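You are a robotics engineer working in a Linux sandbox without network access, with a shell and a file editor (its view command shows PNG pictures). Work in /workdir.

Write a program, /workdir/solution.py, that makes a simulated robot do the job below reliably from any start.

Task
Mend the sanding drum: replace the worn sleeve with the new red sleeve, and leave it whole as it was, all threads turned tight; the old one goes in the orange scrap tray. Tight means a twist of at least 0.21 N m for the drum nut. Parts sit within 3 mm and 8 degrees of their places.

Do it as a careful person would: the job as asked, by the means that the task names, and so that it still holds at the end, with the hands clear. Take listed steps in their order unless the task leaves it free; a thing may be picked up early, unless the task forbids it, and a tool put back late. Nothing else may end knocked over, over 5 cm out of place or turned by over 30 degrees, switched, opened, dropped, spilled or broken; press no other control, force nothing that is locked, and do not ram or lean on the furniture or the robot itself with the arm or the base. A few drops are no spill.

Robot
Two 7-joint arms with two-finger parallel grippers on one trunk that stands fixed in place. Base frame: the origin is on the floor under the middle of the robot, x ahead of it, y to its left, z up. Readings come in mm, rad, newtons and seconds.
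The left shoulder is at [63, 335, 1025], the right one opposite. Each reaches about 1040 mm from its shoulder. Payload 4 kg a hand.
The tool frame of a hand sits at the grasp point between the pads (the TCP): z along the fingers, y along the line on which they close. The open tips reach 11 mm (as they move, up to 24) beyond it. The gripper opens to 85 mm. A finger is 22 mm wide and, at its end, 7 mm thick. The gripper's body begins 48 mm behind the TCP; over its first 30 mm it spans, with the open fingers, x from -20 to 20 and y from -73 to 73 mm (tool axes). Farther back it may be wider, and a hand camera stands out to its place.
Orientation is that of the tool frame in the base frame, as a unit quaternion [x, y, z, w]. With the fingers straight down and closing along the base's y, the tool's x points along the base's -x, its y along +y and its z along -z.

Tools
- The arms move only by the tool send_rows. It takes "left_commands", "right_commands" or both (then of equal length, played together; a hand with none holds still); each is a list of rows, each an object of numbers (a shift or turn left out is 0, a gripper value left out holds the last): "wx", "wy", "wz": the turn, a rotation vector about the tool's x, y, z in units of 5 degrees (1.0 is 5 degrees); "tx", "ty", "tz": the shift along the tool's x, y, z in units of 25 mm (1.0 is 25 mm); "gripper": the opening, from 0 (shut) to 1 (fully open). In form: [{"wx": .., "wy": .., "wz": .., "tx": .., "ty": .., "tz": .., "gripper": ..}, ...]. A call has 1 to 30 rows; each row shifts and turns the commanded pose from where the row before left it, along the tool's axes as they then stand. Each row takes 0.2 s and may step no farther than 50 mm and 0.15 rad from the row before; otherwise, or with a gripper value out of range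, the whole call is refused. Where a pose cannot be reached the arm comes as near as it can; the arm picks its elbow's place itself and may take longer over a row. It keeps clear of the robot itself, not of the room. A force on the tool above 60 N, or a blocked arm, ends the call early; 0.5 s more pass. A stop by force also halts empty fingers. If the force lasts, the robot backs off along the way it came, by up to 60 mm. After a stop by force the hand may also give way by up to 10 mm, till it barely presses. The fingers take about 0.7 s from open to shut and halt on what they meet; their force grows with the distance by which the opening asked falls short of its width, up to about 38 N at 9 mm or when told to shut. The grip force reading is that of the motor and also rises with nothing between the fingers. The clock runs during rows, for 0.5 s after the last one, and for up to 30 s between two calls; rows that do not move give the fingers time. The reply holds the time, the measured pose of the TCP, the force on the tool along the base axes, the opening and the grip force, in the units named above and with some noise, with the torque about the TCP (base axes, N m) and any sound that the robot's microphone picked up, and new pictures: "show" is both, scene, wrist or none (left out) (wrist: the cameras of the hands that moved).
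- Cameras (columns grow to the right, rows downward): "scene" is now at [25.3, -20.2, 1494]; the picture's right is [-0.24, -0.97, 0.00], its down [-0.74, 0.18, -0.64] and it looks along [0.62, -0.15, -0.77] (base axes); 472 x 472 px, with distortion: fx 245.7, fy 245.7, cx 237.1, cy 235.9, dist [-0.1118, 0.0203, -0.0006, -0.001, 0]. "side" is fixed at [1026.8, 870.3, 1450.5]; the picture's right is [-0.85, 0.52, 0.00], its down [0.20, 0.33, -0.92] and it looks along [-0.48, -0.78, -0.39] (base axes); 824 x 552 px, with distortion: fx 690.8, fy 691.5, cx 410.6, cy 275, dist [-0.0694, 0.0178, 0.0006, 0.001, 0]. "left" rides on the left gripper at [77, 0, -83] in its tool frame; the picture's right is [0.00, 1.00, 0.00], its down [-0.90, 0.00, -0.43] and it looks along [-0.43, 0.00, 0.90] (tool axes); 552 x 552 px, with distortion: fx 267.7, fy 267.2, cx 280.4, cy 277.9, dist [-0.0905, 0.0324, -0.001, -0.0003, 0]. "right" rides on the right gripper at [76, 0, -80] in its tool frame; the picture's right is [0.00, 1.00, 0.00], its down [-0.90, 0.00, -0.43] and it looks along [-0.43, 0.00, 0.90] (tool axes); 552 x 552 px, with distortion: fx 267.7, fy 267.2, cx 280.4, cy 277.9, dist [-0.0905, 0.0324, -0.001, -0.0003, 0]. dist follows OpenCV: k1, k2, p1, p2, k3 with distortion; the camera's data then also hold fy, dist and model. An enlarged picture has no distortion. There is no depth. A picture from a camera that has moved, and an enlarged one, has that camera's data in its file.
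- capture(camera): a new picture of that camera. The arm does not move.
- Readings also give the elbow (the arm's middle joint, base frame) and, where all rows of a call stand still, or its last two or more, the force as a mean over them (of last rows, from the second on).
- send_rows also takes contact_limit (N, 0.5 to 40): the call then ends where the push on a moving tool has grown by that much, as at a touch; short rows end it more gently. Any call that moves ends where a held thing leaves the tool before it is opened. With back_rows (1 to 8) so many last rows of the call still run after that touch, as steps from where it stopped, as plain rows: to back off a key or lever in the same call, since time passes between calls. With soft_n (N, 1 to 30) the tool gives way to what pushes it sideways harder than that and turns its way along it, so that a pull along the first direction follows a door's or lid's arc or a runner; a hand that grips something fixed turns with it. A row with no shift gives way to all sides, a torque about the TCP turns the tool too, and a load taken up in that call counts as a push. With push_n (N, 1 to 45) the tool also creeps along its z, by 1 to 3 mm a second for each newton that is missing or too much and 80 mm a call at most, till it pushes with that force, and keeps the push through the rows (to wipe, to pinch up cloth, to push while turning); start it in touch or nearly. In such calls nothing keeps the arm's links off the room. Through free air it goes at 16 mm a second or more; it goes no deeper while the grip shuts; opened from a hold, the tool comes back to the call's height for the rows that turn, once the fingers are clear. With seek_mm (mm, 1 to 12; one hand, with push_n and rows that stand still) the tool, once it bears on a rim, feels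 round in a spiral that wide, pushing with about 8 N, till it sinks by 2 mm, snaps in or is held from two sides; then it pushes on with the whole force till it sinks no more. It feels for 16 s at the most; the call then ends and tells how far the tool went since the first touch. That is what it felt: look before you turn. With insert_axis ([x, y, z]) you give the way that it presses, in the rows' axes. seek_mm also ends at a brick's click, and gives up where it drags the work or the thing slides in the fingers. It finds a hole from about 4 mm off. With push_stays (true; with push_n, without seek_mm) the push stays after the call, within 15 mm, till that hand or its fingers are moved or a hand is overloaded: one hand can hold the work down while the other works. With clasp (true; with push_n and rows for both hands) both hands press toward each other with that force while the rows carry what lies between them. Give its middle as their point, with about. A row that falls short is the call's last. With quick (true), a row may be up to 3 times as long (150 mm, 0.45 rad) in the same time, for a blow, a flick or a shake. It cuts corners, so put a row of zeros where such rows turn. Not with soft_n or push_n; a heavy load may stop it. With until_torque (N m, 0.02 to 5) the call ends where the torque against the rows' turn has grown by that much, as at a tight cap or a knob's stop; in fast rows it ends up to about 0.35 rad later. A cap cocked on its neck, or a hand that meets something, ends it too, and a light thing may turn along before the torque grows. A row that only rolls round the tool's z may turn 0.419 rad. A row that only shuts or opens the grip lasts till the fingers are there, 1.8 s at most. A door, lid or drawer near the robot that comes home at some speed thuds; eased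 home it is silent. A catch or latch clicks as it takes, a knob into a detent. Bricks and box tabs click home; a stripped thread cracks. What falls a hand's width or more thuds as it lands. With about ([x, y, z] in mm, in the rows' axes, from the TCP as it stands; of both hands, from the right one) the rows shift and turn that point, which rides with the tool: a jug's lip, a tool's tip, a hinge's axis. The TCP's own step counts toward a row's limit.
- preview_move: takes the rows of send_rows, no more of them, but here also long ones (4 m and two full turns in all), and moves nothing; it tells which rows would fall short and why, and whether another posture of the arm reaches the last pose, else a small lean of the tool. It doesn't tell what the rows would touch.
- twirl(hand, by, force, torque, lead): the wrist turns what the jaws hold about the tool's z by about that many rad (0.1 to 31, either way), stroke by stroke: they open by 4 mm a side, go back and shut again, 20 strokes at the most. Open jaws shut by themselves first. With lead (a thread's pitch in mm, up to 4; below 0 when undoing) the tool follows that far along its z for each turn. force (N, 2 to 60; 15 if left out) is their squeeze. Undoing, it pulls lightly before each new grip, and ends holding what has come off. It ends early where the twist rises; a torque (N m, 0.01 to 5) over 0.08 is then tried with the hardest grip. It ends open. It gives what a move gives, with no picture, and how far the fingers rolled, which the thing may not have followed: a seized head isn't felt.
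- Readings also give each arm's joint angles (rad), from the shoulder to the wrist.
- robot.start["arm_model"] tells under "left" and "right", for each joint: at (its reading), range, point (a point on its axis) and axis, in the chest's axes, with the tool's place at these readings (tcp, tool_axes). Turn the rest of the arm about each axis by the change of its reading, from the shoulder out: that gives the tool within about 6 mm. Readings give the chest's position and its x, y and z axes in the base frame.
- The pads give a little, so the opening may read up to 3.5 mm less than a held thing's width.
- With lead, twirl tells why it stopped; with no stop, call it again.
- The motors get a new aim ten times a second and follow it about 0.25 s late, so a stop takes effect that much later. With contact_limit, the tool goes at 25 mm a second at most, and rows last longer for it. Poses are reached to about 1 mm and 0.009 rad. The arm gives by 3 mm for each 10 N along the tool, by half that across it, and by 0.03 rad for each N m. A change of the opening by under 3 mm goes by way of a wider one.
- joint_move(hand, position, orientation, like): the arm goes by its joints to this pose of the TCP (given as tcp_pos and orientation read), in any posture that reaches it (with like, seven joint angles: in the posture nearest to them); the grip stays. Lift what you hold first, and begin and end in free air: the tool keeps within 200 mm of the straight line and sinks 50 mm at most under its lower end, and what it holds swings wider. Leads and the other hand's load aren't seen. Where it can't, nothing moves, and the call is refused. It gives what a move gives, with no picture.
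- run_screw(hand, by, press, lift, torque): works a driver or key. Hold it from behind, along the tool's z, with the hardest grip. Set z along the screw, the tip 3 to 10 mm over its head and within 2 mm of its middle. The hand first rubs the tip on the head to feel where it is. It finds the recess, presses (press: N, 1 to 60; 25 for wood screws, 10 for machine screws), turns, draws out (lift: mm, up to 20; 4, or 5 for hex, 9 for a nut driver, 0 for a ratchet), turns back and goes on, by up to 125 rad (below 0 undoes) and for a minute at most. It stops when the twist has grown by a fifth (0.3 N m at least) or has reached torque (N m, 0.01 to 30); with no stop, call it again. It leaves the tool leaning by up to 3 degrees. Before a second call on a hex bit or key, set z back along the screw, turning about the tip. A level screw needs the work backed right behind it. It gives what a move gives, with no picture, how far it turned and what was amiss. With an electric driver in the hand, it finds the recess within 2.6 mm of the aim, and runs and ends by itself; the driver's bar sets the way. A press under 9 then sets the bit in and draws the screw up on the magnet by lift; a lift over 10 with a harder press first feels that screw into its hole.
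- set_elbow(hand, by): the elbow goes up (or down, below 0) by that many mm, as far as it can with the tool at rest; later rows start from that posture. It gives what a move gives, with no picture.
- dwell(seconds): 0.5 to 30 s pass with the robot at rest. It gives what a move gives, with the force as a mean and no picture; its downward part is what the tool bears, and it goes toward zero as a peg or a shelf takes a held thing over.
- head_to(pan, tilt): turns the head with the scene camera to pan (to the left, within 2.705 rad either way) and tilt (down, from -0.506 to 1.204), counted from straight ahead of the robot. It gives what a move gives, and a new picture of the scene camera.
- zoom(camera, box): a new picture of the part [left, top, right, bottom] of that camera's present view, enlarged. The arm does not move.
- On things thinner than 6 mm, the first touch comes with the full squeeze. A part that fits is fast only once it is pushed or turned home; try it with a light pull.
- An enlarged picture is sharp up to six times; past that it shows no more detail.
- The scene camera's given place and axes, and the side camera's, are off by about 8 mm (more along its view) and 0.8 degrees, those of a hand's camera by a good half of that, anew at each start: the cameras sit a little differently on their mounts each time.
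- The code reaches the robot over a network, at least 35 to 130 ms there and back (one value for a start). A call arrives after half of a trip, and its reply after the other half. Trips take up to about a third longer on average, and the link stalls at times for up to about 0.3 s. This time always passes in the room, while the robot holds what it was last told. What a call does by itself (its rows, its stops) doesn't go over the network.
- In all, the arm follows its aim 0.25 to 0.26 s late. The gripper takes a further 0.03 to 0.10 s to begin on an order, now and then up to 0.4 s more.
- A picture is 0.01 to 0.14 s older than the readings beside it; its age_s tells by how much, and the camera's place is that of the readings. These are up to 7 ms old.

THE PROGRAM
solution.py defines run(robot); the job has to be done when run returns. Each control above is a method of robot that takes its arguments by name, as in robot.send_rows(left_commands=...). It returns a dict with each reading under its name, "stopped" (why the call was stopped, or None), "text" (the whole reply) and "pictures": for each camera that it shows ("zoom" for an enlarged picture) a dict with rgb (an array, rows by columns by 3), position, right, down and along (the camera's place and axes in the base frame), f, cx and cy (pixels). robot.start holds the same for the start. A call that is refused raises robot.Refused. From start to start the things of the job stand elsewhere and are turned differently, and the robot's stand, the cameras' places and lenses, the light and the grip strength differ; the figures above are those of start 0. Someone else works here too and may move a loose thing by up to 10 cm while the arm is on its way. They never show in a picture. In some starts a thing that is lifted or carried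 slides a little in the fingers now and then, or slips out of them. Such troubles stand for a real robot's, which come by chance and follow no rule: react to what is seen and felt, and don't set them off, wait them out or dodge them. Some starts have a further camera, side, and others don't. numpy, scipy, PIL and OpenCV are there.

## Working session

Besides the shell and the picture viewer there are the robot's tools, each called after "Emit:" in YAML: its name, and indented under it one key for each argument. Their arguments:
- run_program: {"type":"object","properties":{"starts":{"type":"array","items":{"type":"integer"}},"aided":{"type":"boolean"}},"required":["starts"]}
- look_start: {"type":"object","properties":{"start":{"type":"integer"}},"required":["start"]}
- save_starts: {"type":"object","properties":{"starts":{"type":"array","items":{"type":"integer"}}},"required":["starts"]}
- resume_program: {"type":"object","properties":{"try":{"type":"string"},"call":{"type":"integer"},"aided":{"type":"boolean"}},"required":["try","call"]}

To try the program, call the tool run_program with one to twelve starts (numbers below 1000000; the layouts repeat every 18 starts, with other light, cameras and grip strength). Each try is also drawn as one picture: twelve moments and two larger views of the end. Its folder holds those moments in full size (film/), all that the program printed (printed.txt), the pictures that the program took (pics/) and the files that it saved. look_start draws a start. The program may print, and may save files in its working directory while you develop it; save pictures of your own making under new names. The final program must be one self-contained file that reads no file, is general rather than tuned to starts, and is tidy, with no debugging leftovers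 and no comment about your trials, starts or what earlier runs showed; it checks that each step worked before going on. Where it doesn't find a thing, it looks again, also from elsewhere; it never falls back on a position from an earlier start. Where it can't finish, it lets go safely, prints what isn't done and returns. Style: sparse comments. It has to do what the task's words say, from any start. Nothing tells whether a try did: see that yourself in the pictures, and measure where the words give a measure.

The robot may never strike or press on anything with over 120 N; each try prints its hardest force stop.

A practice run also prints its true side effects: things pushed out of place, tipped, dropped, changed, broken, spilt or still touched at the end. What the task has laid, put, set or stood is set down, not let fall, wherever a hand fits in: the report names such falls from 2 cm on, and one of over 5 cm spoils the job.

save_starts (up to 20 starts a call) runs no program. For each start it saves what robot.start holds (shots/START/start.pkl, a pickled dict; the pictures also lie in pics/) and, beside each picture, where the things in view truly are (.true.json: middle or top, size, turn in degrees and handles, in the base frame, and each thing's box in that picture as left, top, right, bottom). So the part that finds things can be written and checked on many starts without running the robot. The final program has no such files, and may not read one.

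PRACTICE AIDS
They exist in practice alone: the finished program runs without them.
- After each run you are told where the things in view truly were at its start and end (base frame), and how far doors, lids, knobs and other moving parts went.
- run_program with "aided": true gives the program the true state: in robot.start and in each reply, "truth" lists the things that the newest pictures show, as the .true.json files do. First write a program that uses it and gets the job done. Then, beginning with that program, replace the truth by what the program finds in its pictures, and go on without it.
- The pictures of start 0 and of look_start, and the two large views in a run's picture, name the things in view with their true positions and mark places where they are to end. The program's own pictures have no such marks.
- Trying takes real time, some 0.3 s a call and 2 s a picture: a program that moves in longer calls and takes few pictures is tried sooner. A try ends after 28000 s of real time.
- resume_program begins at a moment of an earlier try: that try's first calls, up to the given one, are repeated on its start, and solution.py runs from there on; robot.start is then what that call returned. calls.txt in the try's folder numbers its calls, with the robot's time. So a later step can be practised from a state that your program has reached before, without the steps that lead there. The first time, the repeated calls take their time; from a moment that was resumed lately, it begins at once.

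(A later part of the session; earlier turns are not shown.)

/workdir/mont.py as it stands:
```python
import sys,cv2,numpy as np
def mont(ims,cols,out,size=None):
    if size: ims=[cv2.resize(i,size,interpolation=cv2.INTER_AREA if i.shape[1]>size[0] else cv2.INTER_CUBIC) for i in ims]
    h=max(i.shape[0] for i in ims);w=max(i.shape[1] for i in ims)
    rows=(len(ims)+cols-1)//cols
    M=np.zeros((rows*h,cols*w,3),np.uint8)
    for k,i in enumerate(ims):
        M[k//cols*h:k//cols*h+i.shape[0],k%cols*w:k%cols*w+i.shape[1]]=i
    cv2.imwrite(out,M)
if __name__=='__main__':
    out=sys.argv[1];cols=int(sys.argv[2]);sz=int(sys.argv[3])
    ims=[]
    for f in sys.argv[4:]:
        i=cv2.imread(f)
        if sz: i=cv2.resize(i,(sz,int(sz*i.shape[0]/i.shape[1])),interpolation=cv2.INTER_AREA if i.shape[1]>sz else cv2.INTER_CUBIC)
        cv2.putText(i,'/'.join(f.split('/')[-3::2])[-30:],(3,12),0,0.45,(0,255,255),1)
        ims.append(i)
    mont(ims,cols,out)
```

Emit:
run_program:
  starts: [259,260,261,262,263,264,265,266,267,268,269,270]

```text
start 259: the program ran to its end; ended at 614 s after 329 calls; force stops 0; side effects: none; picture: runs/035_start259/film.png
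truly, at the start (base frame, mm): new red sleeve middle [468.0, 125.0, 823.0], turned -15.0 degrees; blue parting ring middle [455.0, 30.0, 879.0], turned 90.0 degrees; yellow sleeve middle [455.0, 30.0, 896.0], turned 90.0 degrees; pressure plate middle [455.0, 30.0, 913.0], turned 90.0 degrees; drum nut middle [455.0, 30.0, 924.0], turned 90.0 degrees; worn sleeve middle [455.0, 30.0, 862.0], turned 90.0 degrees; scrap top [455.0, -105.0, 814.0], turned 90.0 degrees; drum arbor middle [455.0, 30.0, 870.0], turned 90.0 degrees; orange scrap tray middle [455.0, -105.0, 824.0], turned 90.0 degrees; drum repair board middle [425.0, 30.0, 819.0], turned 90.0 degrees; hilt button middle [651.0, -15.0, 839.0], slid to -0.0 (shut 0.0, open 2.0)
truly, at the end (base frame, mm): new red sleeve middle [453.0, 31.0, 862.0], turned 68.0 degrees; blue parting ring middle [454.0, 31.0, 879.0], turned 86.0 degrees; yellow sleeve middle [454.0, 30.0, 896.0], turned 99.0 degrees; pressure plate middle [454.0, 31.0, 912.0], turned 84.0 degrees; drum nut middle [454.0, 31.0, 923.0], turned 142.0 degrees; worn sleeve middle [456.0, -104.0, 827.0], turned 110.0 degrees; scrap top [453.0, -105.0, 814.0], turned 90.0 degrees; drum arbor middle [454.0, 31.0, 870.0], turned 89.0 degrees; drum repair board middle [424.0, 30.0, 819.0], turned 90.0 degrees; orange scrap tray middle [453.0, -105.0, 824.0], turned 90.0 degrees; hilt button middle [651.0, -15.0, 839.0], slid to -0.0 (shut 0.0, open 2.0); prop hilt middle [653.0, -66.0, 818.0], turned 93.0 degrees; paste wax tin lid middle [760.0, -40.0, 830.0], turned 90.0 degrees; paste wax tin middle [760.0, -40.0, 816.0], turned 90.0 degrees; wooden mallet middle [840.0, 160.0, 829.0], turned 176.0 degrees
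truly, parts that move: hilt button slides from 0 (shut) to 2 (open) mm: -0 at the start, -0 to -0 on the way, -0 at the end; screw case catch turns from 0 (shut) to 80 (open) degrees: -0 at the start, -0 to -0 on the way, -0 at the end; screw case lid turns from 0 (shut) to 115 (open) degrees: -0 at the start, -0 to -0 on the way, -0 at the end
The drum is mended.

start 260: the program ran to its end; ended at 603 s after 317 calls; force stops 0; side effects: none; picture: runs/035_start260/film.png
truly, at the start (base frame, mm): new red sleeve middle [439.0, 21.0, 823.0], turned -18.0 degrees; blue parting ring middle [477.0, 95.0, 879.0], turned 135.0 degrees; yellow sleeve middle [477.0, 95.0, 896.0], turned 135.0 degrees; pressure plate middle [477.0, 95.0, 913.0], turned 135.0 degrees; drum nut middle [477.0, 95.0, 924.0], turned 135.0 degrees; worn sleeve middle [477.0, 95.0, 862.0], turned 135.0 degrees; scrap top [573.0, 0.0, 814.0], turned 135.0 degrees; drum arbor middle [477.0, 95.0, 870.0], turned 135.0 degrees; drum repair board middle [456.0, 74.0, 819.0], turned 135.0 degrees; hilt button middle [648.0, 202.0, 839.0], slid to -0.0 (shut 0.0, open 2.0); orange scrap tray middle [573.0, 0.0, 824.0], turned 135.0 degrees; wooden mallet middle [658.0, 460.0, 829.0], turned -139.0 degrees
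truly, at the end (base frame, mm): new red sleeve middle [478.0, 96.0, 862.0], turned -67.0 degrees; blue parting ring middle [477.0, 95.0, 879.0], turned 128.0 degrees; yellow sleeve middle [477.0, 96.0, 896.0], turned 135.0 degrees; pressure plate middle [477.0, 95.0, 912.0], turned 133.0 degrees; drum nut middle [477.0, 95.0, 923.0], turned 156.0 degrees; worn sleeve middle [573.0, -1.0, 827.0], turned 155.0 degrees; scrap top [572.0, 0.0, 814.0], turned 135.0 degrees; drum arbor middle [477.0, 95.0, 870.0], turned 137.0 degrees; drum repair board middle [456.0, 74.0, 819.0], turned 135.0 degrees; orange scrap tray middle [572.0, 0.0, 824.0], turned 135.0 degrees; hilt button middle [648.0, 202.0, 839.0], slid to -0.0 (shut 0.0, open 2.0); prop hilt middle [686.0, 168.0, 818.0], turned 138.0 degrees; wooden mallet middle [658.0, 460.0, 829.0], turned -139.0 degrees; paste wax tin lid middle [742.0, 262.0, 830.0], turned 135.0 degrees; paste wax tin middle [742.0, 262.0, 816.0], turned 135.0 degrees
truly, parts that move: hilt button slides from 0 (shut) to 2 (open) mm: -0 at the start, -0 to -0 on the way, -0 at the end
The drum is mended.

start 261: the program ran to its end; ended at 744 s after 412 calls; force stops 0; side effects: none; picture: runs/035_start261/film.png
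truly, at the start (base frame, mm): new red sleeve middle [435.0, 1.0, 823.0], turned -4.0 degrees; blue parting ring middle [583.0, -81.0, 879.0], turned 135.0 degrees; yellow sleeve middle [583.0, -81.0, 896.0], turned 135.0 degrees; pressure plate middle [583.0, -81.0, 913.0], turned 135.0 degrees; drum nut middle [583.0, -81.0, 924.0], turned 135.0 degrees; worn sleeve middle [583.0, -81.0, 862.0], turned 135.0 degrees; scrap top [679.0, -177.0, 814.0], turned 135.0 degrees; drum arbor middle [583.0, -81.0, 870.0], turned 135.0 degrees; drum repair board middle [562.0, -103.0, 819.0], turned 135.0 degrees
truly, at the end (base frame, mm): new red sleeve middle [583.0, -81.0, 862.0], turned 6.0 degrees; blue parting ring middle [584.0, -81.0, 879.0], turned 132.0 degrees; yellow sleeve middle [583.0, -81.0, 896.0], turned 100.0 degrees; pressure plate middle [583.0, -81.0, 912.0], turned 146.0 degrees; drum nut middle [583.0, -81.0, 923.0], turned 13.0 degrees; worn sleeve middle [679.0, -176.0, 827.0], turned 108.0 degrees; scrap top [679.0, -177.0, 814.0], turned 135.0 degrees; drum arbor middle [583.0, -81.0, 870.0], turned 134.0 degrees; drum repair board middle [562.0, -102.0, 819.0], turned 135.0 degrees; orange scrap tray middle [679.0, -177.0, 824.0], turned 135.0 degrees; hilt button middle [754.0, 25.0, 839.0], slid to -0.0 (shut 0.0, open 2.0); prop hilt middle [792.0, -9.0, 818.0], turned 138.0 degrees; paste wax tin lid middle [849.0, 85.0, 830.0], turned 135.0 degrees; paste wax tin middle [849.0, 85.0, 816.0], turned 135.0 degrees; wooden mallet middle [764.0, 283.0, 829.0], turned -139.0 degrees
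truly, parts that move: hilt button slides from 0 (shut) to 2 (open) mm: -0 at the start, -0 to -0 on the way, -0 at the end
Trying again: the yellow sleeve left the fingers.
Trying again: the yellow sleeve is not where it was.
Trying again: the yellow sleeve left the fingers.
The drum is mended.

start 262: the program ran to its end; ended at 627 s after 318 calls; force stops 0; side effects: none; picture: runs/035_start262/film.png
truly, at the start (base frame, mm): new red sleeve middle [460.0, 75.0, 823.0], turned 159.0 degrees; blue parting ring middle [583.0, -11.0, 879.0], turned 135.0 degrees; yellow sleeve middle [583.0, -11.0, 896.0], turned 135.0 degrees; pressure plate middle [583.0, -11.0, 913.0], turned 135.0 degrees; drum nut middle [583.0, -11.0, 924.0], turned 135.0 degrees; worn sleeve middle [583.0, -11.0, 862.0], turned 135.0 degrees; scrap top [679.0, -106.0, 814.0], turned 135.0 degrees; drum arbor middle [583.0, -11.0, 870.0], turned 135.0 degrees; drum repair board middle [562.0, -32.0, 819.0], turned 135.0 degrees
truly, at the end (base frame, mm): new red sleeve middle [584.0, -11.0, 862.0], turned 171.0 degrees; blue parting ring middle [584.0, -11.0, 879.0], turned 149.0 degrees; yellow sleeve middle [584.0, -11.0, 896.0], turned 148.0 degrees; pressure plate middle [584.0, -11.0, 912.0], turned 148.0 degrees; drum nut middle [584.0, -11.0, 923.0], turned 3.0 degrees; worn sleeve middle [681.0, -108.0, 827.0], turned 109.0 degrees; scrap top [678.0, -108.0, 814.0], turned 134.0 degrees; drum arbor middle [584.0, -11.0, 870.0], turned 135.0 degrees; drum repair board middle [562.0, -32.0, 819.0], turned 134.0 degrees; orange scrap tray middle [678.0, -108.0, 824.0], turned 134.0 degrees; hilt button middle [754.0, 96.0, 839.0], slid to -0.0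 (shut 0.0, open 2.0); prop hilt middle [792.0, 62.0, 818.0], turned 138.0 degrees; paste wax tin lid middle [849.0, 156.0, 830.0], turned 135.0 degrees; paste wax tin middle [849.0, 156.0, 816.0], turned 135.0 degrees; wooden mallet middle [764.0, 354.0, 829.0], turned -139.0 degrees
truly, parts that move: hilt button slides from 0 (shut) to 2 (open) mm: -0 at the start, -0 to -0 on the way, -0 at the end
The drum is mended.

start 263: the program ran to its end; ended at 666 s after 349 calls; force stops 0; side effects: none; picture: runs/035_start263/film.png
truly, at the start (base frame, mm): new red sleeve middle [360.0, 128.0, 823.0], turned -23.0 degrees; blue parting ring middle [405.0, -20.0, 879.0], turned 90.0 degrees; yellow sleeve middle [405.0, -20.0, 896.0], turned 90.0 degrees; pressure plate middle [405.0, -20.0, 913.0], turned 90.0 degrees; drum nut middle [405.0, -20.0, 924.0], turned 90.0 degrees; worn sleeve middle [405.0, -20.0, 862.0], turned 90.0 degrees; scrap top [405.0, -155.0, 814.0], turned 90.0 degrees; drum arbor middle [405.0, -20.0, 870.0], turned 90.0 degrees; orange scrap tray middle [405.0, -155.0, 824.0], turned 90.0 degrees; drum repair board middle [375.0, -20.0, 819.0], turned 90.0 degrees; hilt button middle [601.0, -65.0, 839.0], slid to -0.0 (shut 0.0, open 2.0); prop hilt middle [603.0, -116.0, 818.0], turned 93.0 degrees
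truly, at the end (base frame, mm): new red sleeve middle [403.0, -18.0, 862.0], turned 4.0 degrees; blue parting ring middle [404.0, -19.0, 879.0], turned 75.0 degrees; yellow sleeve middle [403.0, -20.0, 896.0], turned 89.0 degrees; pressure plate middle [403.0, -19.0, 912.0], turned 73.0 degrees; drum nut middle [403.0, -19.0, 923.0], turned -167.0 degrees; worn sleeve middle [401.0, -155.0, 827.0], turned 48.0 degrees; scrap top [402.0, -154.0, 814.0], turned 90.0 degrees; drum arbor middle [403.0, -19.0, 870.0], turned 92.0 degrees; drum repair board middle [373.0, -19.0, 819.0], turned 89.0 degrees; orange scrap tray middle [402.0, -154.0, 824.0], turned 90.0 degrees; hilt button middle [601.0, -65.0, 839.0], slid to -0.0 (shut 0.0, open 2.0); prop hilt middle [603.0, -116.0, 818.0], turned 93.0 degrees; paste wax tin lid middle [710.0, -90.0, 830.0], turned 90.0 degrees; paste wax tin middle [710.0, -90.0, 816.0], turned 90.0 degrees; wooden mallet middle [790.0, 110.0, 829.0], turned 176.0 degrees
truly, parts that move: hilt button slides from 0 (shut) to 2 (open) mm: -0 at the start, -0 to -0 on the way, -0 at the end
Trying again: the parting ring is not where it was.
The drum is mended.

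start 264: the program ran to its end; ended at 728 s after 383 calls; force stops 0; side effects: none; picture: runs/035_start264/film.png
truly, at the start (base frame, mm): new red sleeve middle [485.0, 4.0, 823.0], turned 57.0 degrees; blue parting ring middle [513.0, -81.0, 879.0], turned 135.0 degrees; yellow sleeve middle [513.0, -81.0, 896.0], turned 135.0 degrees; pressure plate middle [513.0, -81.0, 913.0], turned 135.0 degrees; drum nut middle [513.0, -81.0, 924.0], turned 135.0 degrees; worn sleeve middle [513.0, -81.0, 862.0], turned 135.0 degrees; scrap top [608.0, -177.0, 814.0], turned 135.0 degrees; drum arbor middle [513.0, -81.0, 870.0], turned 135.0 degrees; wooden mallet middle [693.0, 283.0, 829.0], turned -139.0 degrees; orange scrap tray middle [608.0, -177.0, 824.0], turned 135.0 degrees; hilt button middle [683.0, 25.0, 839.0], slid to -0.0 (shut 0.0, open 2.0); drum repair board middle [491.0, -103.0, 819.0], turned 135.0 degrees; prop hilt middle [721.0, -9.0, 818.0], turned 138.0 degrees
truly, at the end (base frame, mm): new red sleeve middle [512.0, -81.0, 862.0], turned 93.0 degrees; blue parting ring middle [513.0, -81.0, 879.0], turned 130.0 degrees; yellow sleeve middle [513.0, -81.0, 896.0], turned -95.0 degrees; pressure plate middle [513.0, -82.0, 912.0], turned 150.0 degrees; drum nut middle [512.0, -81.0, 923.0], turned 50.0 degrees; worn sleeve middle [608.0, -178.0, 827.0], turned 125.0 degrees; scrap top [608.0, -177.0, 814.0], turned 135.0 degrees; drum arbor middle [512.0, -81.0, 870.0], turned 133.0 degrees; drum repair board middle [491.0, -102.0, 819.0], turned 135.0 degrees; orange scrap tray middle [608.0, -177.0, 824.0], turned 135.0 degrees; hilt button middle [683.0, 25.0, 839.0], slid to -0.0 (shut 0.0, open 2.0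); prop hilt middle [721.0, -9.0, 818.0], turned 138.0 degrees; paste wax tin lid middle [778.0, 85.0, 830.0], turned 135.0 degrees; wooden mallet middle [693.0, 283.0, 829.0], turned -139.0 degrees; paste wax tin middle [778.0, 85.0, 816.0], turned 135.0 degrees
truly, parts that move: hilt button slides from 0 (shut) to 2 (open) mm: -0 at the start, -0 to -0 on the way, -0 at the end
Trying again: the drum nut left the fingers.
Trying again: the pressure plate left the fingers.
The drum is mended.

start 265: the program ran to its end; ended at 611 s after 324 calls; force stops 0; side effects: none; picture: runs/035_start265/film.png
truly, at the start (base frame, mm): new red sleeve middle [379.0, 140.0, 823.0], turned 63.0 degrees; blue parting ring middle [405.0, -20.0, 879.0], turned 90.0 degrees; yellow sleeve middle [405.0, -20.0, 896.0], turned 90.0 degrees; pressure plate middle [405.0, -20.0, 913.0], turned 90.0 degrees; drum nut middle [405.0, -20.0, 924.0], turned 90.0 degrees; worn sleeve middle [405.0, -20.0, 862.0], turned 90.0 degrees; scrap top [405.0, -155.0, 814.0], turned 90.0 degrees; drum arbor middle [405.0, -20.0, 870.0], turned 90.0 degrees; orange scrap tray middle [405.0, -155.0, 824.0], turned 90.0 degrees; drum repair board middle [375.0, -20.0, 819.0], turned 90.0 degrees; hilt button middle [601.0, -65.0, 839.0], slid to -0.0 (shut 0.0, open 2.0); wooden mallet middle [790.0, 110.0, 829.0], turned 176.0 degrees
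truly, at the end (base frame, mm): new red sleeve middle [404.0, -19.0, 862.0], turned 73.0 degrees; blue parting ring middle [405.0, -20.0, 879.0], turned 89.0 degrees; yellow sleeve middle [405.0, -19.0, 896.0], turned 87.0 degrees; pressure plate middle [403.0, -20.0, 912.0], turned 86.0 degrees; drum nut middle [404.0, -20.0, 923.0], turned 172.0 degrees; worn sleeve middle [407.0, -155.0, 827.0], turned 35.0 degrees; scrap top [404.0, -155.0, 814.0], turned 90.0 degrees; drum arbor middle [404.0, -20.0, 870.0], turned 91.0 degrees; drum repair board middle [374.0, -20.0, 819.0], turned 90.0 degrees; orange scrap tray middle [404.0, -155.0, 824.0], turned 90.0 degrees; hilt button middle [601.0, -65.0, 839.0], slid to -0.0 (shut 0.0, open 2.0); prop hilt middle [603.0, -116.0, 818.0], turned 93.0 degrees; paste wax tin lid middle [710.0, -90.0, 830.0], turned 90.0 degrees; paste wax tin middle [710.0, -90.0, 816.0], turned 90.0 degrees; wooden mallet middle [790.0, 110.0, 829.0], turned 176.0 degrees
truly, parts that move: hilt button slides from 0 (shut) to 2 (open) mm: -0 at the start, -0 to -0 on the way, -0 at the end
The drum is mended.

start 266: the program ran to its end; ended at 580 s after 316 calls; force stops 0; side effects: none; picture: runs/035_start266/film.png
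truly, at the start (base frame, mm): new red sleeve middle [397.0, 116.0, 823.0], turned 95.0 degrees; blue parting ring middle [455.0, 30.0, 879.0], turned 90.0 degrees; yellow sleeve middle [455.0, 30.0, 896.0], turned 90.0 degrees; pressure plate middle [455.0, 30.0, 913.0], turned 90.0 degrees; drum nut middle [455.0, 30.0, 924.0], turned 90.0 degrees; worn sleeve middle [455.0, 30.0, 862.0], turned 90.0 degrees; scrap top [455.0, -105.0, 814.0], turned 90.0 degrees; drum arbor middle [455.0, 30.0, 870.0], turned 90.0 degrees; orange scrap tray middle [455.0, -105.0, 824.0], turned 90.0 degrees; drum repair board middle [425.0, 30.0, 819.0], turned 90.0 degrees; hilt button middle [651.0, -15.0, 839.0], slid to -0.0 (shut 0.0, open 2.0)
truly, at the end (base frame, mm): new red sleeve middle [454.0, 31.0, 862.0], turned 133.0 degrees; blue parting ring middle [454.0, 31.0, 879.0], turned 88.0 degrees; yellow sleeve middle [454.0, 31.0, 896.0], turned 86.0 degrees; pressure plate middle [455.0, 31.0, 912.0], turned 85.0 degrees; drum nut middle [454.0, 31.0, 923.0], turned 146.0 degrees; worn sleeve middle [455.0, -103.0, 827.0], turned 110.0 degrees; scrap top [453.0, -104.0, 814.0], turned 90.0 degrees; drum arbor middle [454.0, 31.0, 870.0], turned 89.0 degrees; drum repair board middle [424.0, 31.0, 819.0], turned 90.0 degrees; orange scrap tray middle [453.0, -104.0, 824.0], turned 90.0 degrees; hilt button middle [651.0, -15.0, 839.0], slid to -0.0 (shut 0.0, open 2.0); prop hilt middle [653.0, -66.0, 818.0], turned 93.0 degrees; paste wax tin lid middle [760.0, -40.0, 830.0], turned 90.0 degrees; paste wax tin middle [760.0, -40.0, 816.0], turned 90.0 degrees; wooden mallet middle [840.0, 160.0, 829.0], turned 176.0 degrees
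truly, parts that move: hilt button slides from 0 (shut) to 2 (open) mm: -0 at the start, -0 to -0 on the way, -0 at the end
The drum is mended.

start 267: the program ran to its end; ended at 652 s after 354 calls; force stops 0; side effects: none; picture: runs/035_start267/film.png
truly, at the start (base frame, mm): new red sleeve middle [409.0, -101.0, 823.0], turned -59.0 degrees; blue parting ring middle [513.0, -81.0, 879.0], turned 135.0 degrees; yellow sleeve middle [513.0, -81.0, 896.0], turned 135.0 degrees; pressure plate middle [513.0, -81.0, 913.0], turned 135.0 degrees; drum nut middle [513.0, -81.0, 924.0], turned 135.0 degrees; worn sleeve middle [513.0, -81.0, 862.0], turned 135.0 degrees; scrap top [608.0, -177.0, 814.0], turned 135.0 degrees; drum arbor middle [513.0, -81.0, 870.0], turned 135.0 degrees; drum repair board middle [491.0, -103.0, 819.0], turned 135.0 degrees; hilt button middle [683.0, 25.0, 839.0], slid to -0.0 (shut 0.0, open 2.0); orange scrap tray middle [608.0, -177.0, 824.0], turned 135.0 degrees; wooden mallet middle [693.0, 283.0, 829.0], turned -139.0 degrees
truly, at the end (base frame, mm): new red sleeve middle [512.0, -80.0, 862.0], turned -63.0 degrees; blue parting ring middle [512.0, -80.0, 879.0], turned 135.0 degrees; yellow sleeve middle [512.0, -80.0, 896.0], turned 133.0 degrees; pressure plate middle [512.0, -80.0, 912.0], turned 132.0 degrees; drum nut middle [512.0, -81.0, 923.0], turned 19.0 degrees; worn sleeve middle [610.0, -174.0, 827.0], turned 125.0 degrees; scrap top [608.0, -176.0, 814.0], turned 135.0 degrees; drum arbor middle [512.0, -81.0, 870.0], turned 135.0 degrees; drum repair board middle [491.0, -102.0, 819.0], turned 135.0 degrees; orange scrap tray middle [608.0, -176.0, 824.0], turned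 135.0 degrees; hilt button middle [683.0, 25.0, 839.0], slid to -0.0 (shut 0.0, open 2.0); prop hilt middle [721.0, -9.0, 818.0], turned 138.0 degrees; paste wax tin lid middle [778.0, 85.0, 830.0], turned 135.0 degrees; wooden mallet middle [693.0, 283.0, 829.0], turned -139.0 degrees; paste wax tin middle [778.0, 85.0, 816.0], turned 135.0 degrees
truly, parts that move: hilt button slides from 0 (shut) to 2 (open) mm: -0 at the start, -0 to -0 on the way, -0 at the end
Trying again: the pressure plate is wedged.
The drum is mended.

start 268: the program ran to its end; ended at 605 s after 326 calls; force stops 0; side effects: none; picture: runs/035_start268/film.png
truly, at the start (base frame, mm): new red sleeve middle [447.0, -13.0, 823.0], turned -38.0 degrees; blue parting ring middle [513.0, -81.0, 879.0], turned 135.0 degrees; yellow sleeve middle [513.0, -81.0, 896.0], turned 135.0 degrees; pressure plate middle [513.0, -81.0, 913.0], turned 135.0 degrees; drum nut middle [513.0, -81.0, 924.0], turned 135.0 degrees; worn sleeve middle [513.0, -81.0, 862.0], turned 135.0 degrees; scrap top [608.0, -177.0, 814.0], turned 135.0 degrees; drum arbor middle [513.0, -81.0, 870.0], turned 135.0 degrees; drum repair board middle [491.0, -103.0, 819.0], turned 135.0 degrees; orange scrap tray middle [608.0, -177.0, 824.0], turned 135.0 degrees
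truly, at the end (base frame, mm): new red sleeve middle [512.0, -82.0, 862.0], turned -29.0 degrees; blue parting ring middle [511.0, -82.0, 879.0], turned 131.0 degrees; yellow sleeve middle [511.0, -82.0, 896.0], turned 130.0 degrees; pressure plate middle [511.0, -83.0, 912.0], turned 129.0 degrees; drum nut middle [512.0, -82.0, 923.0], turned 49.0 degrees; worn sleeve middle [610.0, -179.0, 827.0], turned 124.0 degrees; scrap top [607.0, -178.0, 814.0], turned 135.0 degrees; drum arbor middle [512.0, -82.0, 870.0], turned 133.0 degrees; drum repair board middle [491.0, -103.0, 819.0], turned 135.0 degrees; orange scrap tray middle [607.0, -178.0, 824.0], turned 135.0 degrees; hilt button middle [683.0, 25.0, 839.0], slid to -0.0 (shut 0.0, open 2.0); prop hilt middle [721.0, -9.0, 818.0], turned 138.0 degrees; paste wax tin lid middle [778.0, 85.0, 830.0], turned 135.0 degrees; wooden mallet middle [693.0, 283.0, 829.0], turned -139.0 degrees; paste wax tin middle [778.0, 85.0, 816.0], turned 135.0 degrees
truly, parts that move: hilt button slides from 0 (shut) to 2 (open) mm: -0 at the start, -0 to -0 on the way, -0 at the end
The drum is mended.

start 269: the program ran to its end; ended at 624 s after 326 calls; force stops 0; side effects: none; picture: runs/035_start269/film.png
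truly, at the start (base frame, mm): new red sleeve middle [515.0, 93.0, 823.0], turned -8.0 degrees; blue parting ring middle [583.0, -11.0, 879.0], turned 135.0 degrees; yellow sleeve middle [583.0, -11.0, 896.0], turned 135.0 degrees; pressure plate middle [583.0, -11.0, 913.0], turned 135.0 degrees; drum nut middle [583.0, -11.0, 924.0], turned 135.0 degrees; worn sleeve middle [583.0, -11.0, 862.0], turned 135.0 degrees; scrap top [679.0, -106.0, 814.0], turned 135.0 degrees; drum arbor middle [583.0, -11.0, 870.0], turned 135.0 degrees; drum repair board middle [562.0, -32.0, 819.0], turned 135.0 degrees; orange scrap tray middle [679.0, -106.0, 824.0], turned 135.0 degrees
truly, at the end (base frame, mm): new red sleeve middle [583.0, -12.0, 862.0], turned 16.0 degrees; blue parting ring middle [583.0, -11.0, 879.0], turned 147.0 degrees; yellow sleeve middle [583.0, -11.0, 896.0], turned 146.0 degrees; pressure plate middle [583.0, -11.0, 912.0], turned 130.0 degrees; drum nut middle [583.0, -11.0, 923.0], turned 0.0 degrees; worn sleeve middle [678.0, -107.0, 827.0], turned 109.0 degrees; scrap top [678.0, -106.0, 814.0], turned 135.0 degrees; drum arbor middle [583.0, -11.0, 870.0], turned 133.0 degrees; drum repair board middle [562.0, -32.0, 819.0], turned 135.0 degrees; orange scrap tray middle [678.0, -106.0, 824.0], turned 135.0 degrees; hilt button middle [754.0, 96.0, 839.0], slid to -0.0 (shut 0.0, open 2.0); prop hilt middle [792.0, 62.0, 818.0], turned 138.0 degrees; paste wax tin lid middle [849.0, 156.0, 830.0], turned 135.0 degrees; wooden mallet middle [764.0, 354.0, 829.0], turned -139.0 degrees; paste wax tin middle [849.0, 156.0, 816.0], turned 135.0 degrees
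truly, parts that move: hilt button slides from 0 (shut) to 2 (open) mm: -0 at the start, -0 to -0 on the way, -0 at the end
The drum is mended.

start 270: the program ran to its end; ended at 645 s after 342 calls; force stops 0; side effects: none; picture: runs/035_start270/film.png
truly, at the start (base frame, mm): new red sleeve middle [426.0, 37.0, 823.0], turned -143.0 degrees; blue parting ring middle [583.0, -11.0, 879.0], turned 135.0 degrees; yellow sleeve middle [583.0, -11.0, 896.0], turned 135.0 degrees; pressure plate middle [583.0, -11.0, 913.0], turned 135.0 degrees; drum nut middle [583.0, -11.0, 924.0], turned 135.0 degrees; worn sleeve middle [583.0, -11.0, 862.0], turned 135.0 degrees; scrap top [679.0, -106.0, 814.0], turned 135.0 degrees; drum arbor middle [583.0, -11.0, 870.0], turned 135.0 degrees; drum repair board middle [562.0, -32.0, 819.0], turned 135.0 degrees; orange scrap tray middle [679.0, -106.0, 824.0], turned 135.0 degrees
truly, at the end (base frame, mm): new red sleeve middle [583.0, -10.0, 862.0], turned -131.0 degrees; blue parting ring middle [583.0, -10.0, 879.0], turned 153.0 degrees; yellow sleeve middle [583.0, -10.0, 896.0], turned 152.0 degrees; pressure plate middle [583.0, -10.0, 912.0], turned 151.0 degrees; drum nut middle [583.0, -10.0, 923.0], turned 30.0 degrees; worn sleeve middle [679.0, -107.0, 827.0], turned 111.0 degrees; scrap top [679.0, -106.0, 814.0], turned 135.0 degrees; drum arbor middle [583.0, -10.0, 870.0], turned 138.0 degrees; drum repair board middle [562.0, -31.0, 819.0], turned 135.0 degrees; orange scrap tray middle [679.0, -106.0, 824.0], turned 135.0 degrees; hilt button middle [754.0, 96.0, 839.0], slid to -0.0 (shut 0.0, open 2.0); prop hilt middle [792.0, 62.0, 818.0], turned 138.0 degrees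; paste wax tin lid middle [849.0, 156.0, 830.0], turned 135.0 degrees; wooden mallet middle [764.0, 354.0, 829.0], turned -139.0 degrees; paste wax tin middle [849.0, 156.0, 816.0], turned 135.0 degrees
truly, parts that move: hilt button slides from 0 (shut) to 2 (open) mm: -0 at the start, -0 to -0 on the way, -0 at the end
Trying again: the parting ring is not where it was.
The drum is mended.
```

```bash
cd /workdir && cmp solution.py keep/final_035.py && cmp solution.py runs/035_start270/solution.py && echo same && python mont.py t.png 4 380 $(for s in $(seq 259 270); do ls runs/035_start$s/pics/*_zoom.png | tail -1; done) && ls runs/035_start267/pics/*.png | xargs -n1 basename | tr '\n' ' ' && python mont.py v267.png 6 260 $(ls runs/035_start267/pics/*.png | tail -30)
```

```text
same
000_left.png 000_right.png 000_scene.png 000_side.png 005_right.png 008_right.png 009_zoom.png 014_zoom.png 016_zoom.png 019_zoom.png 022_zoom.png 025_zoom.png 027_zoom.png 031_zoom.png 033_zoom.png 035_zoom.png 043_right.png 046_right.png 047_zoom.png 049_right.png 051_zoom.png 114_zoom.png 119_right.png 121_zoom.png 138_zoom.png 141_right.png 144_zoom.png 162_zoom.png 165_right.png 167_zoom.png 185_zoom.png 188_zoom.png 200_right.png 208_zoom.png 211_zoom.png 214_zoom.png 222_zoom.png 235_zoom.png 237_zoom.png 245_zoom.png 256_zoom.png 258_zoom.png 266_zoom.png 277_zoom.png 279_zoom.png 289_right.png 292_zoom.png 295_zoom.png 297_right.png 298_zoom.png 302_zoom.png 304_zoom.png 306_zoom.png 308_zoom.png 310_zoom.png 318_zoom.png 328_zoom.png 330_zoom.png 338_zoom.png 397_right.png 398_zoom.png 400_zoom.png 401_zoom.png 
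```

View /workdir/t.png

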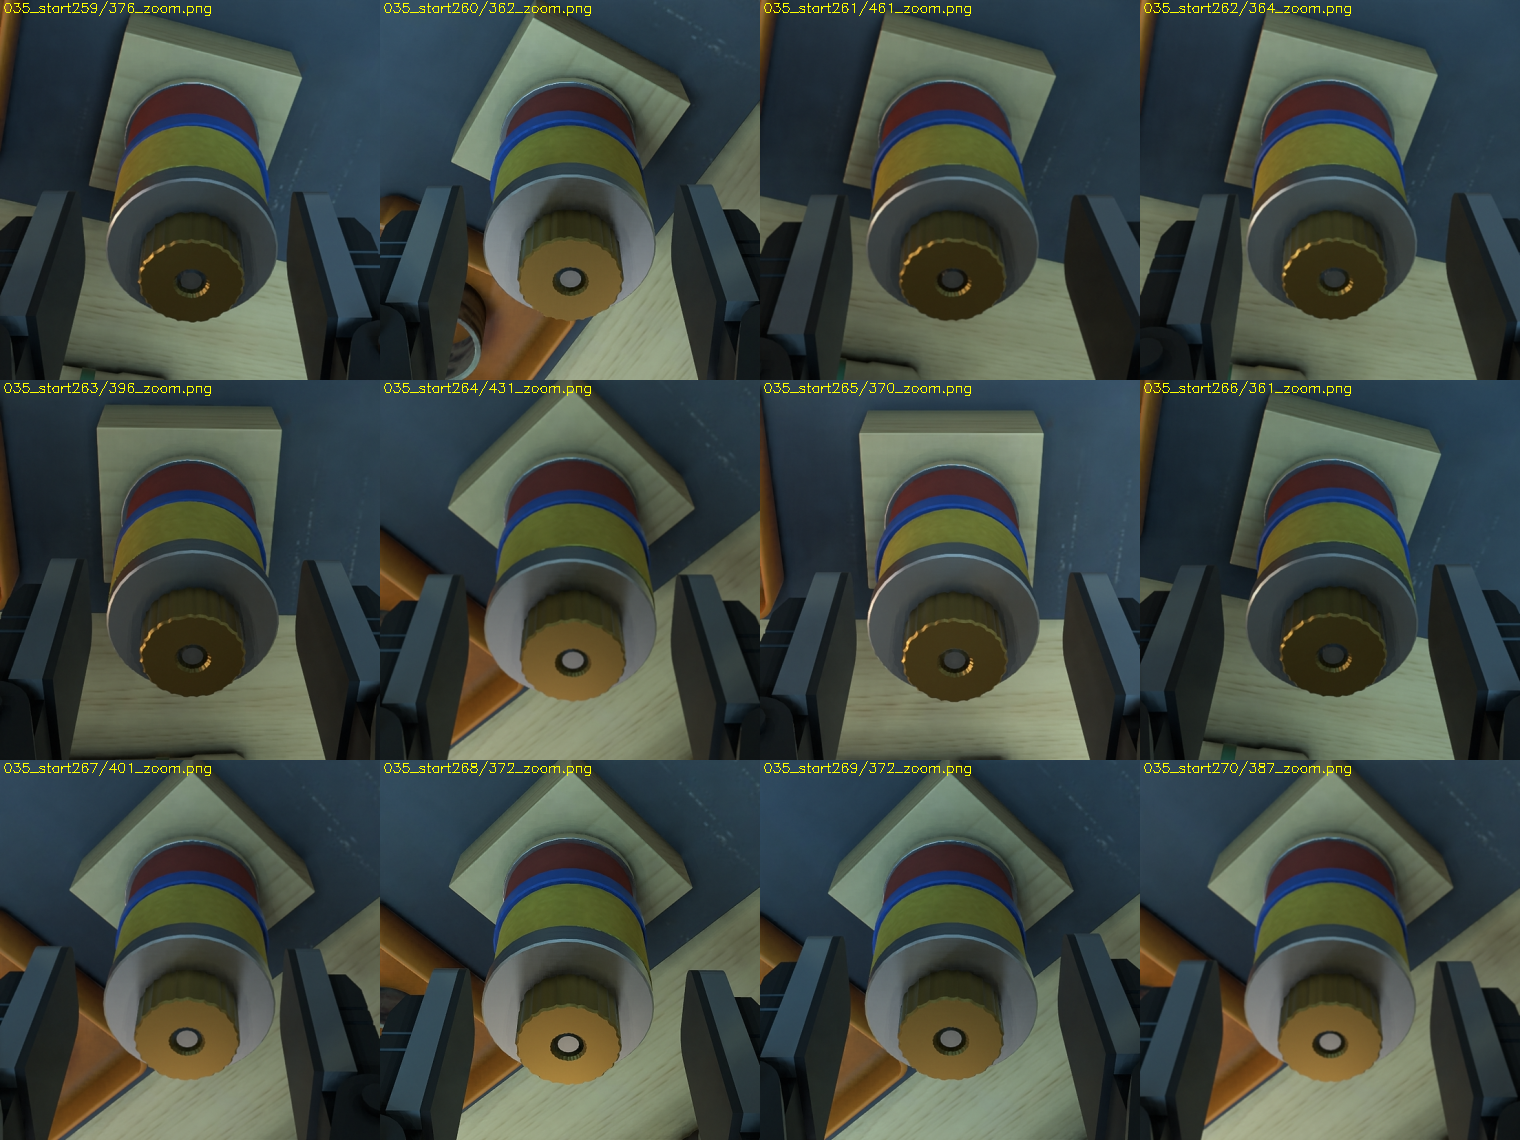

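View /workdir/v267.png

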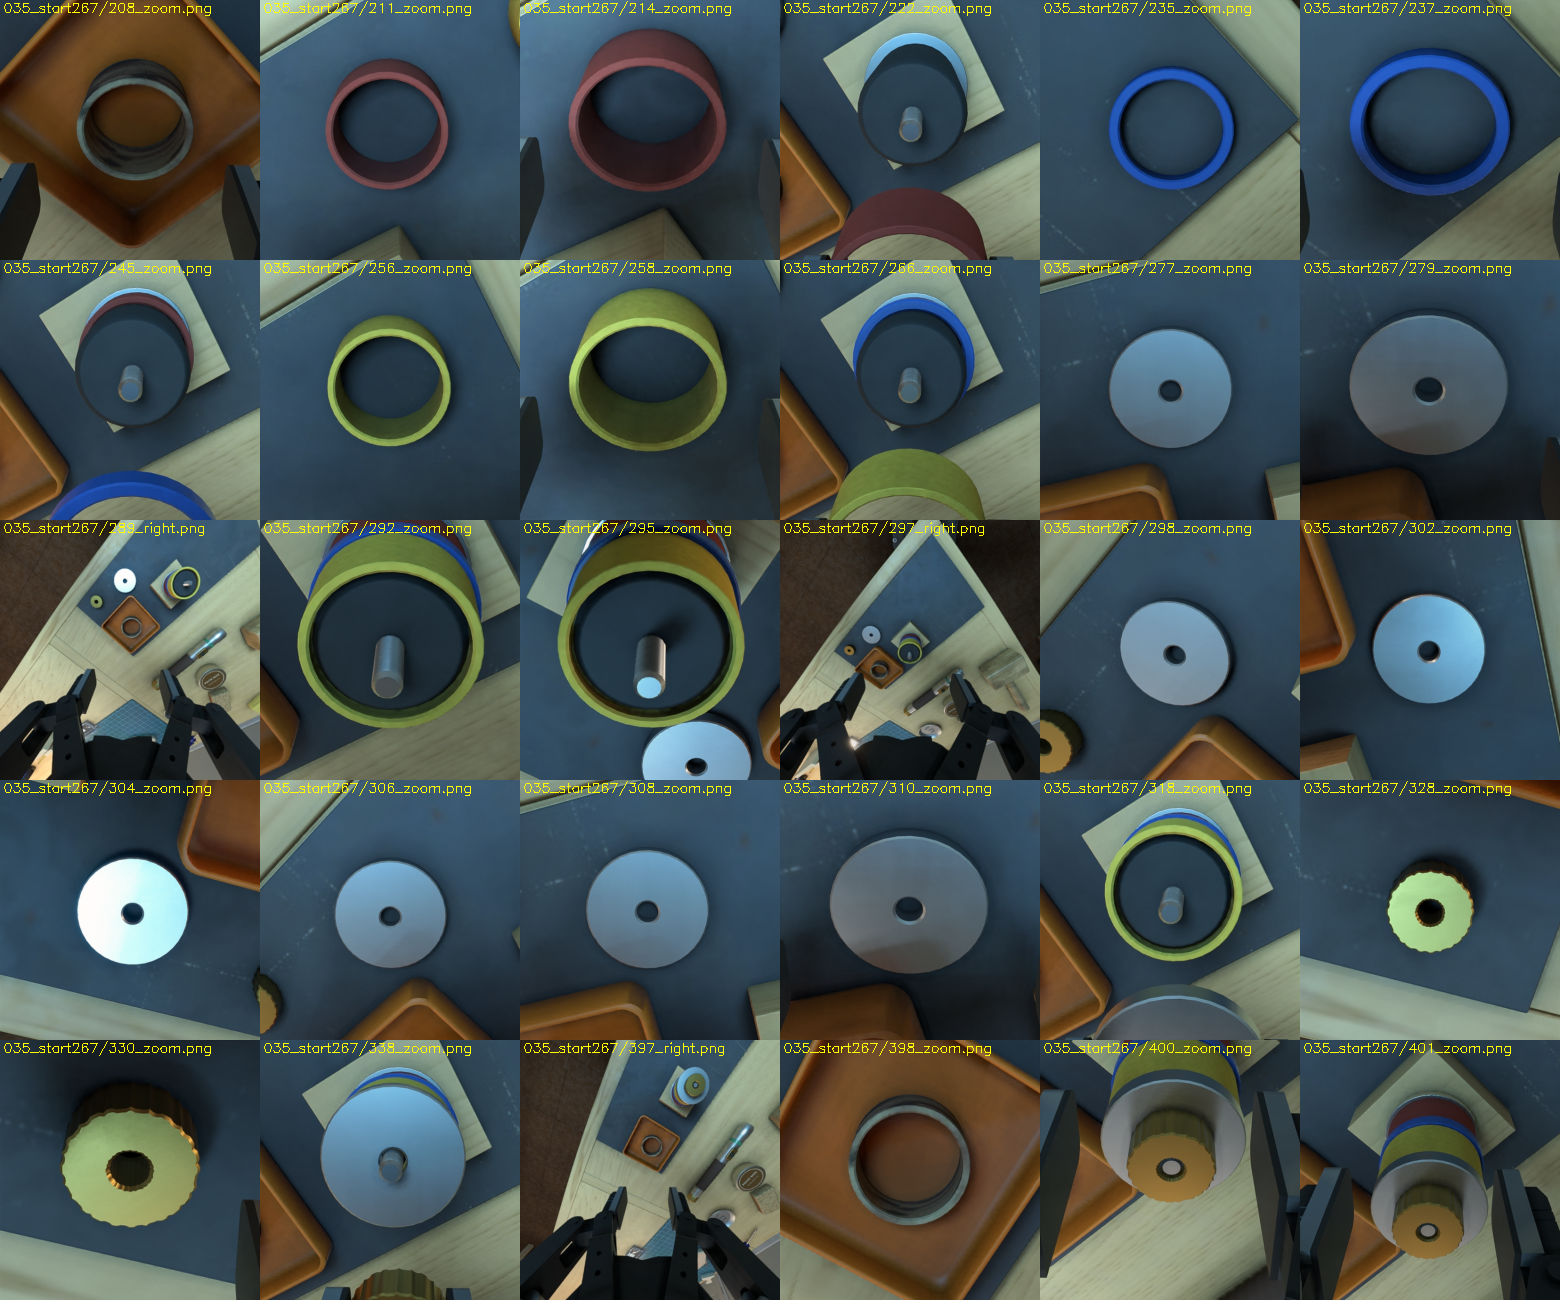

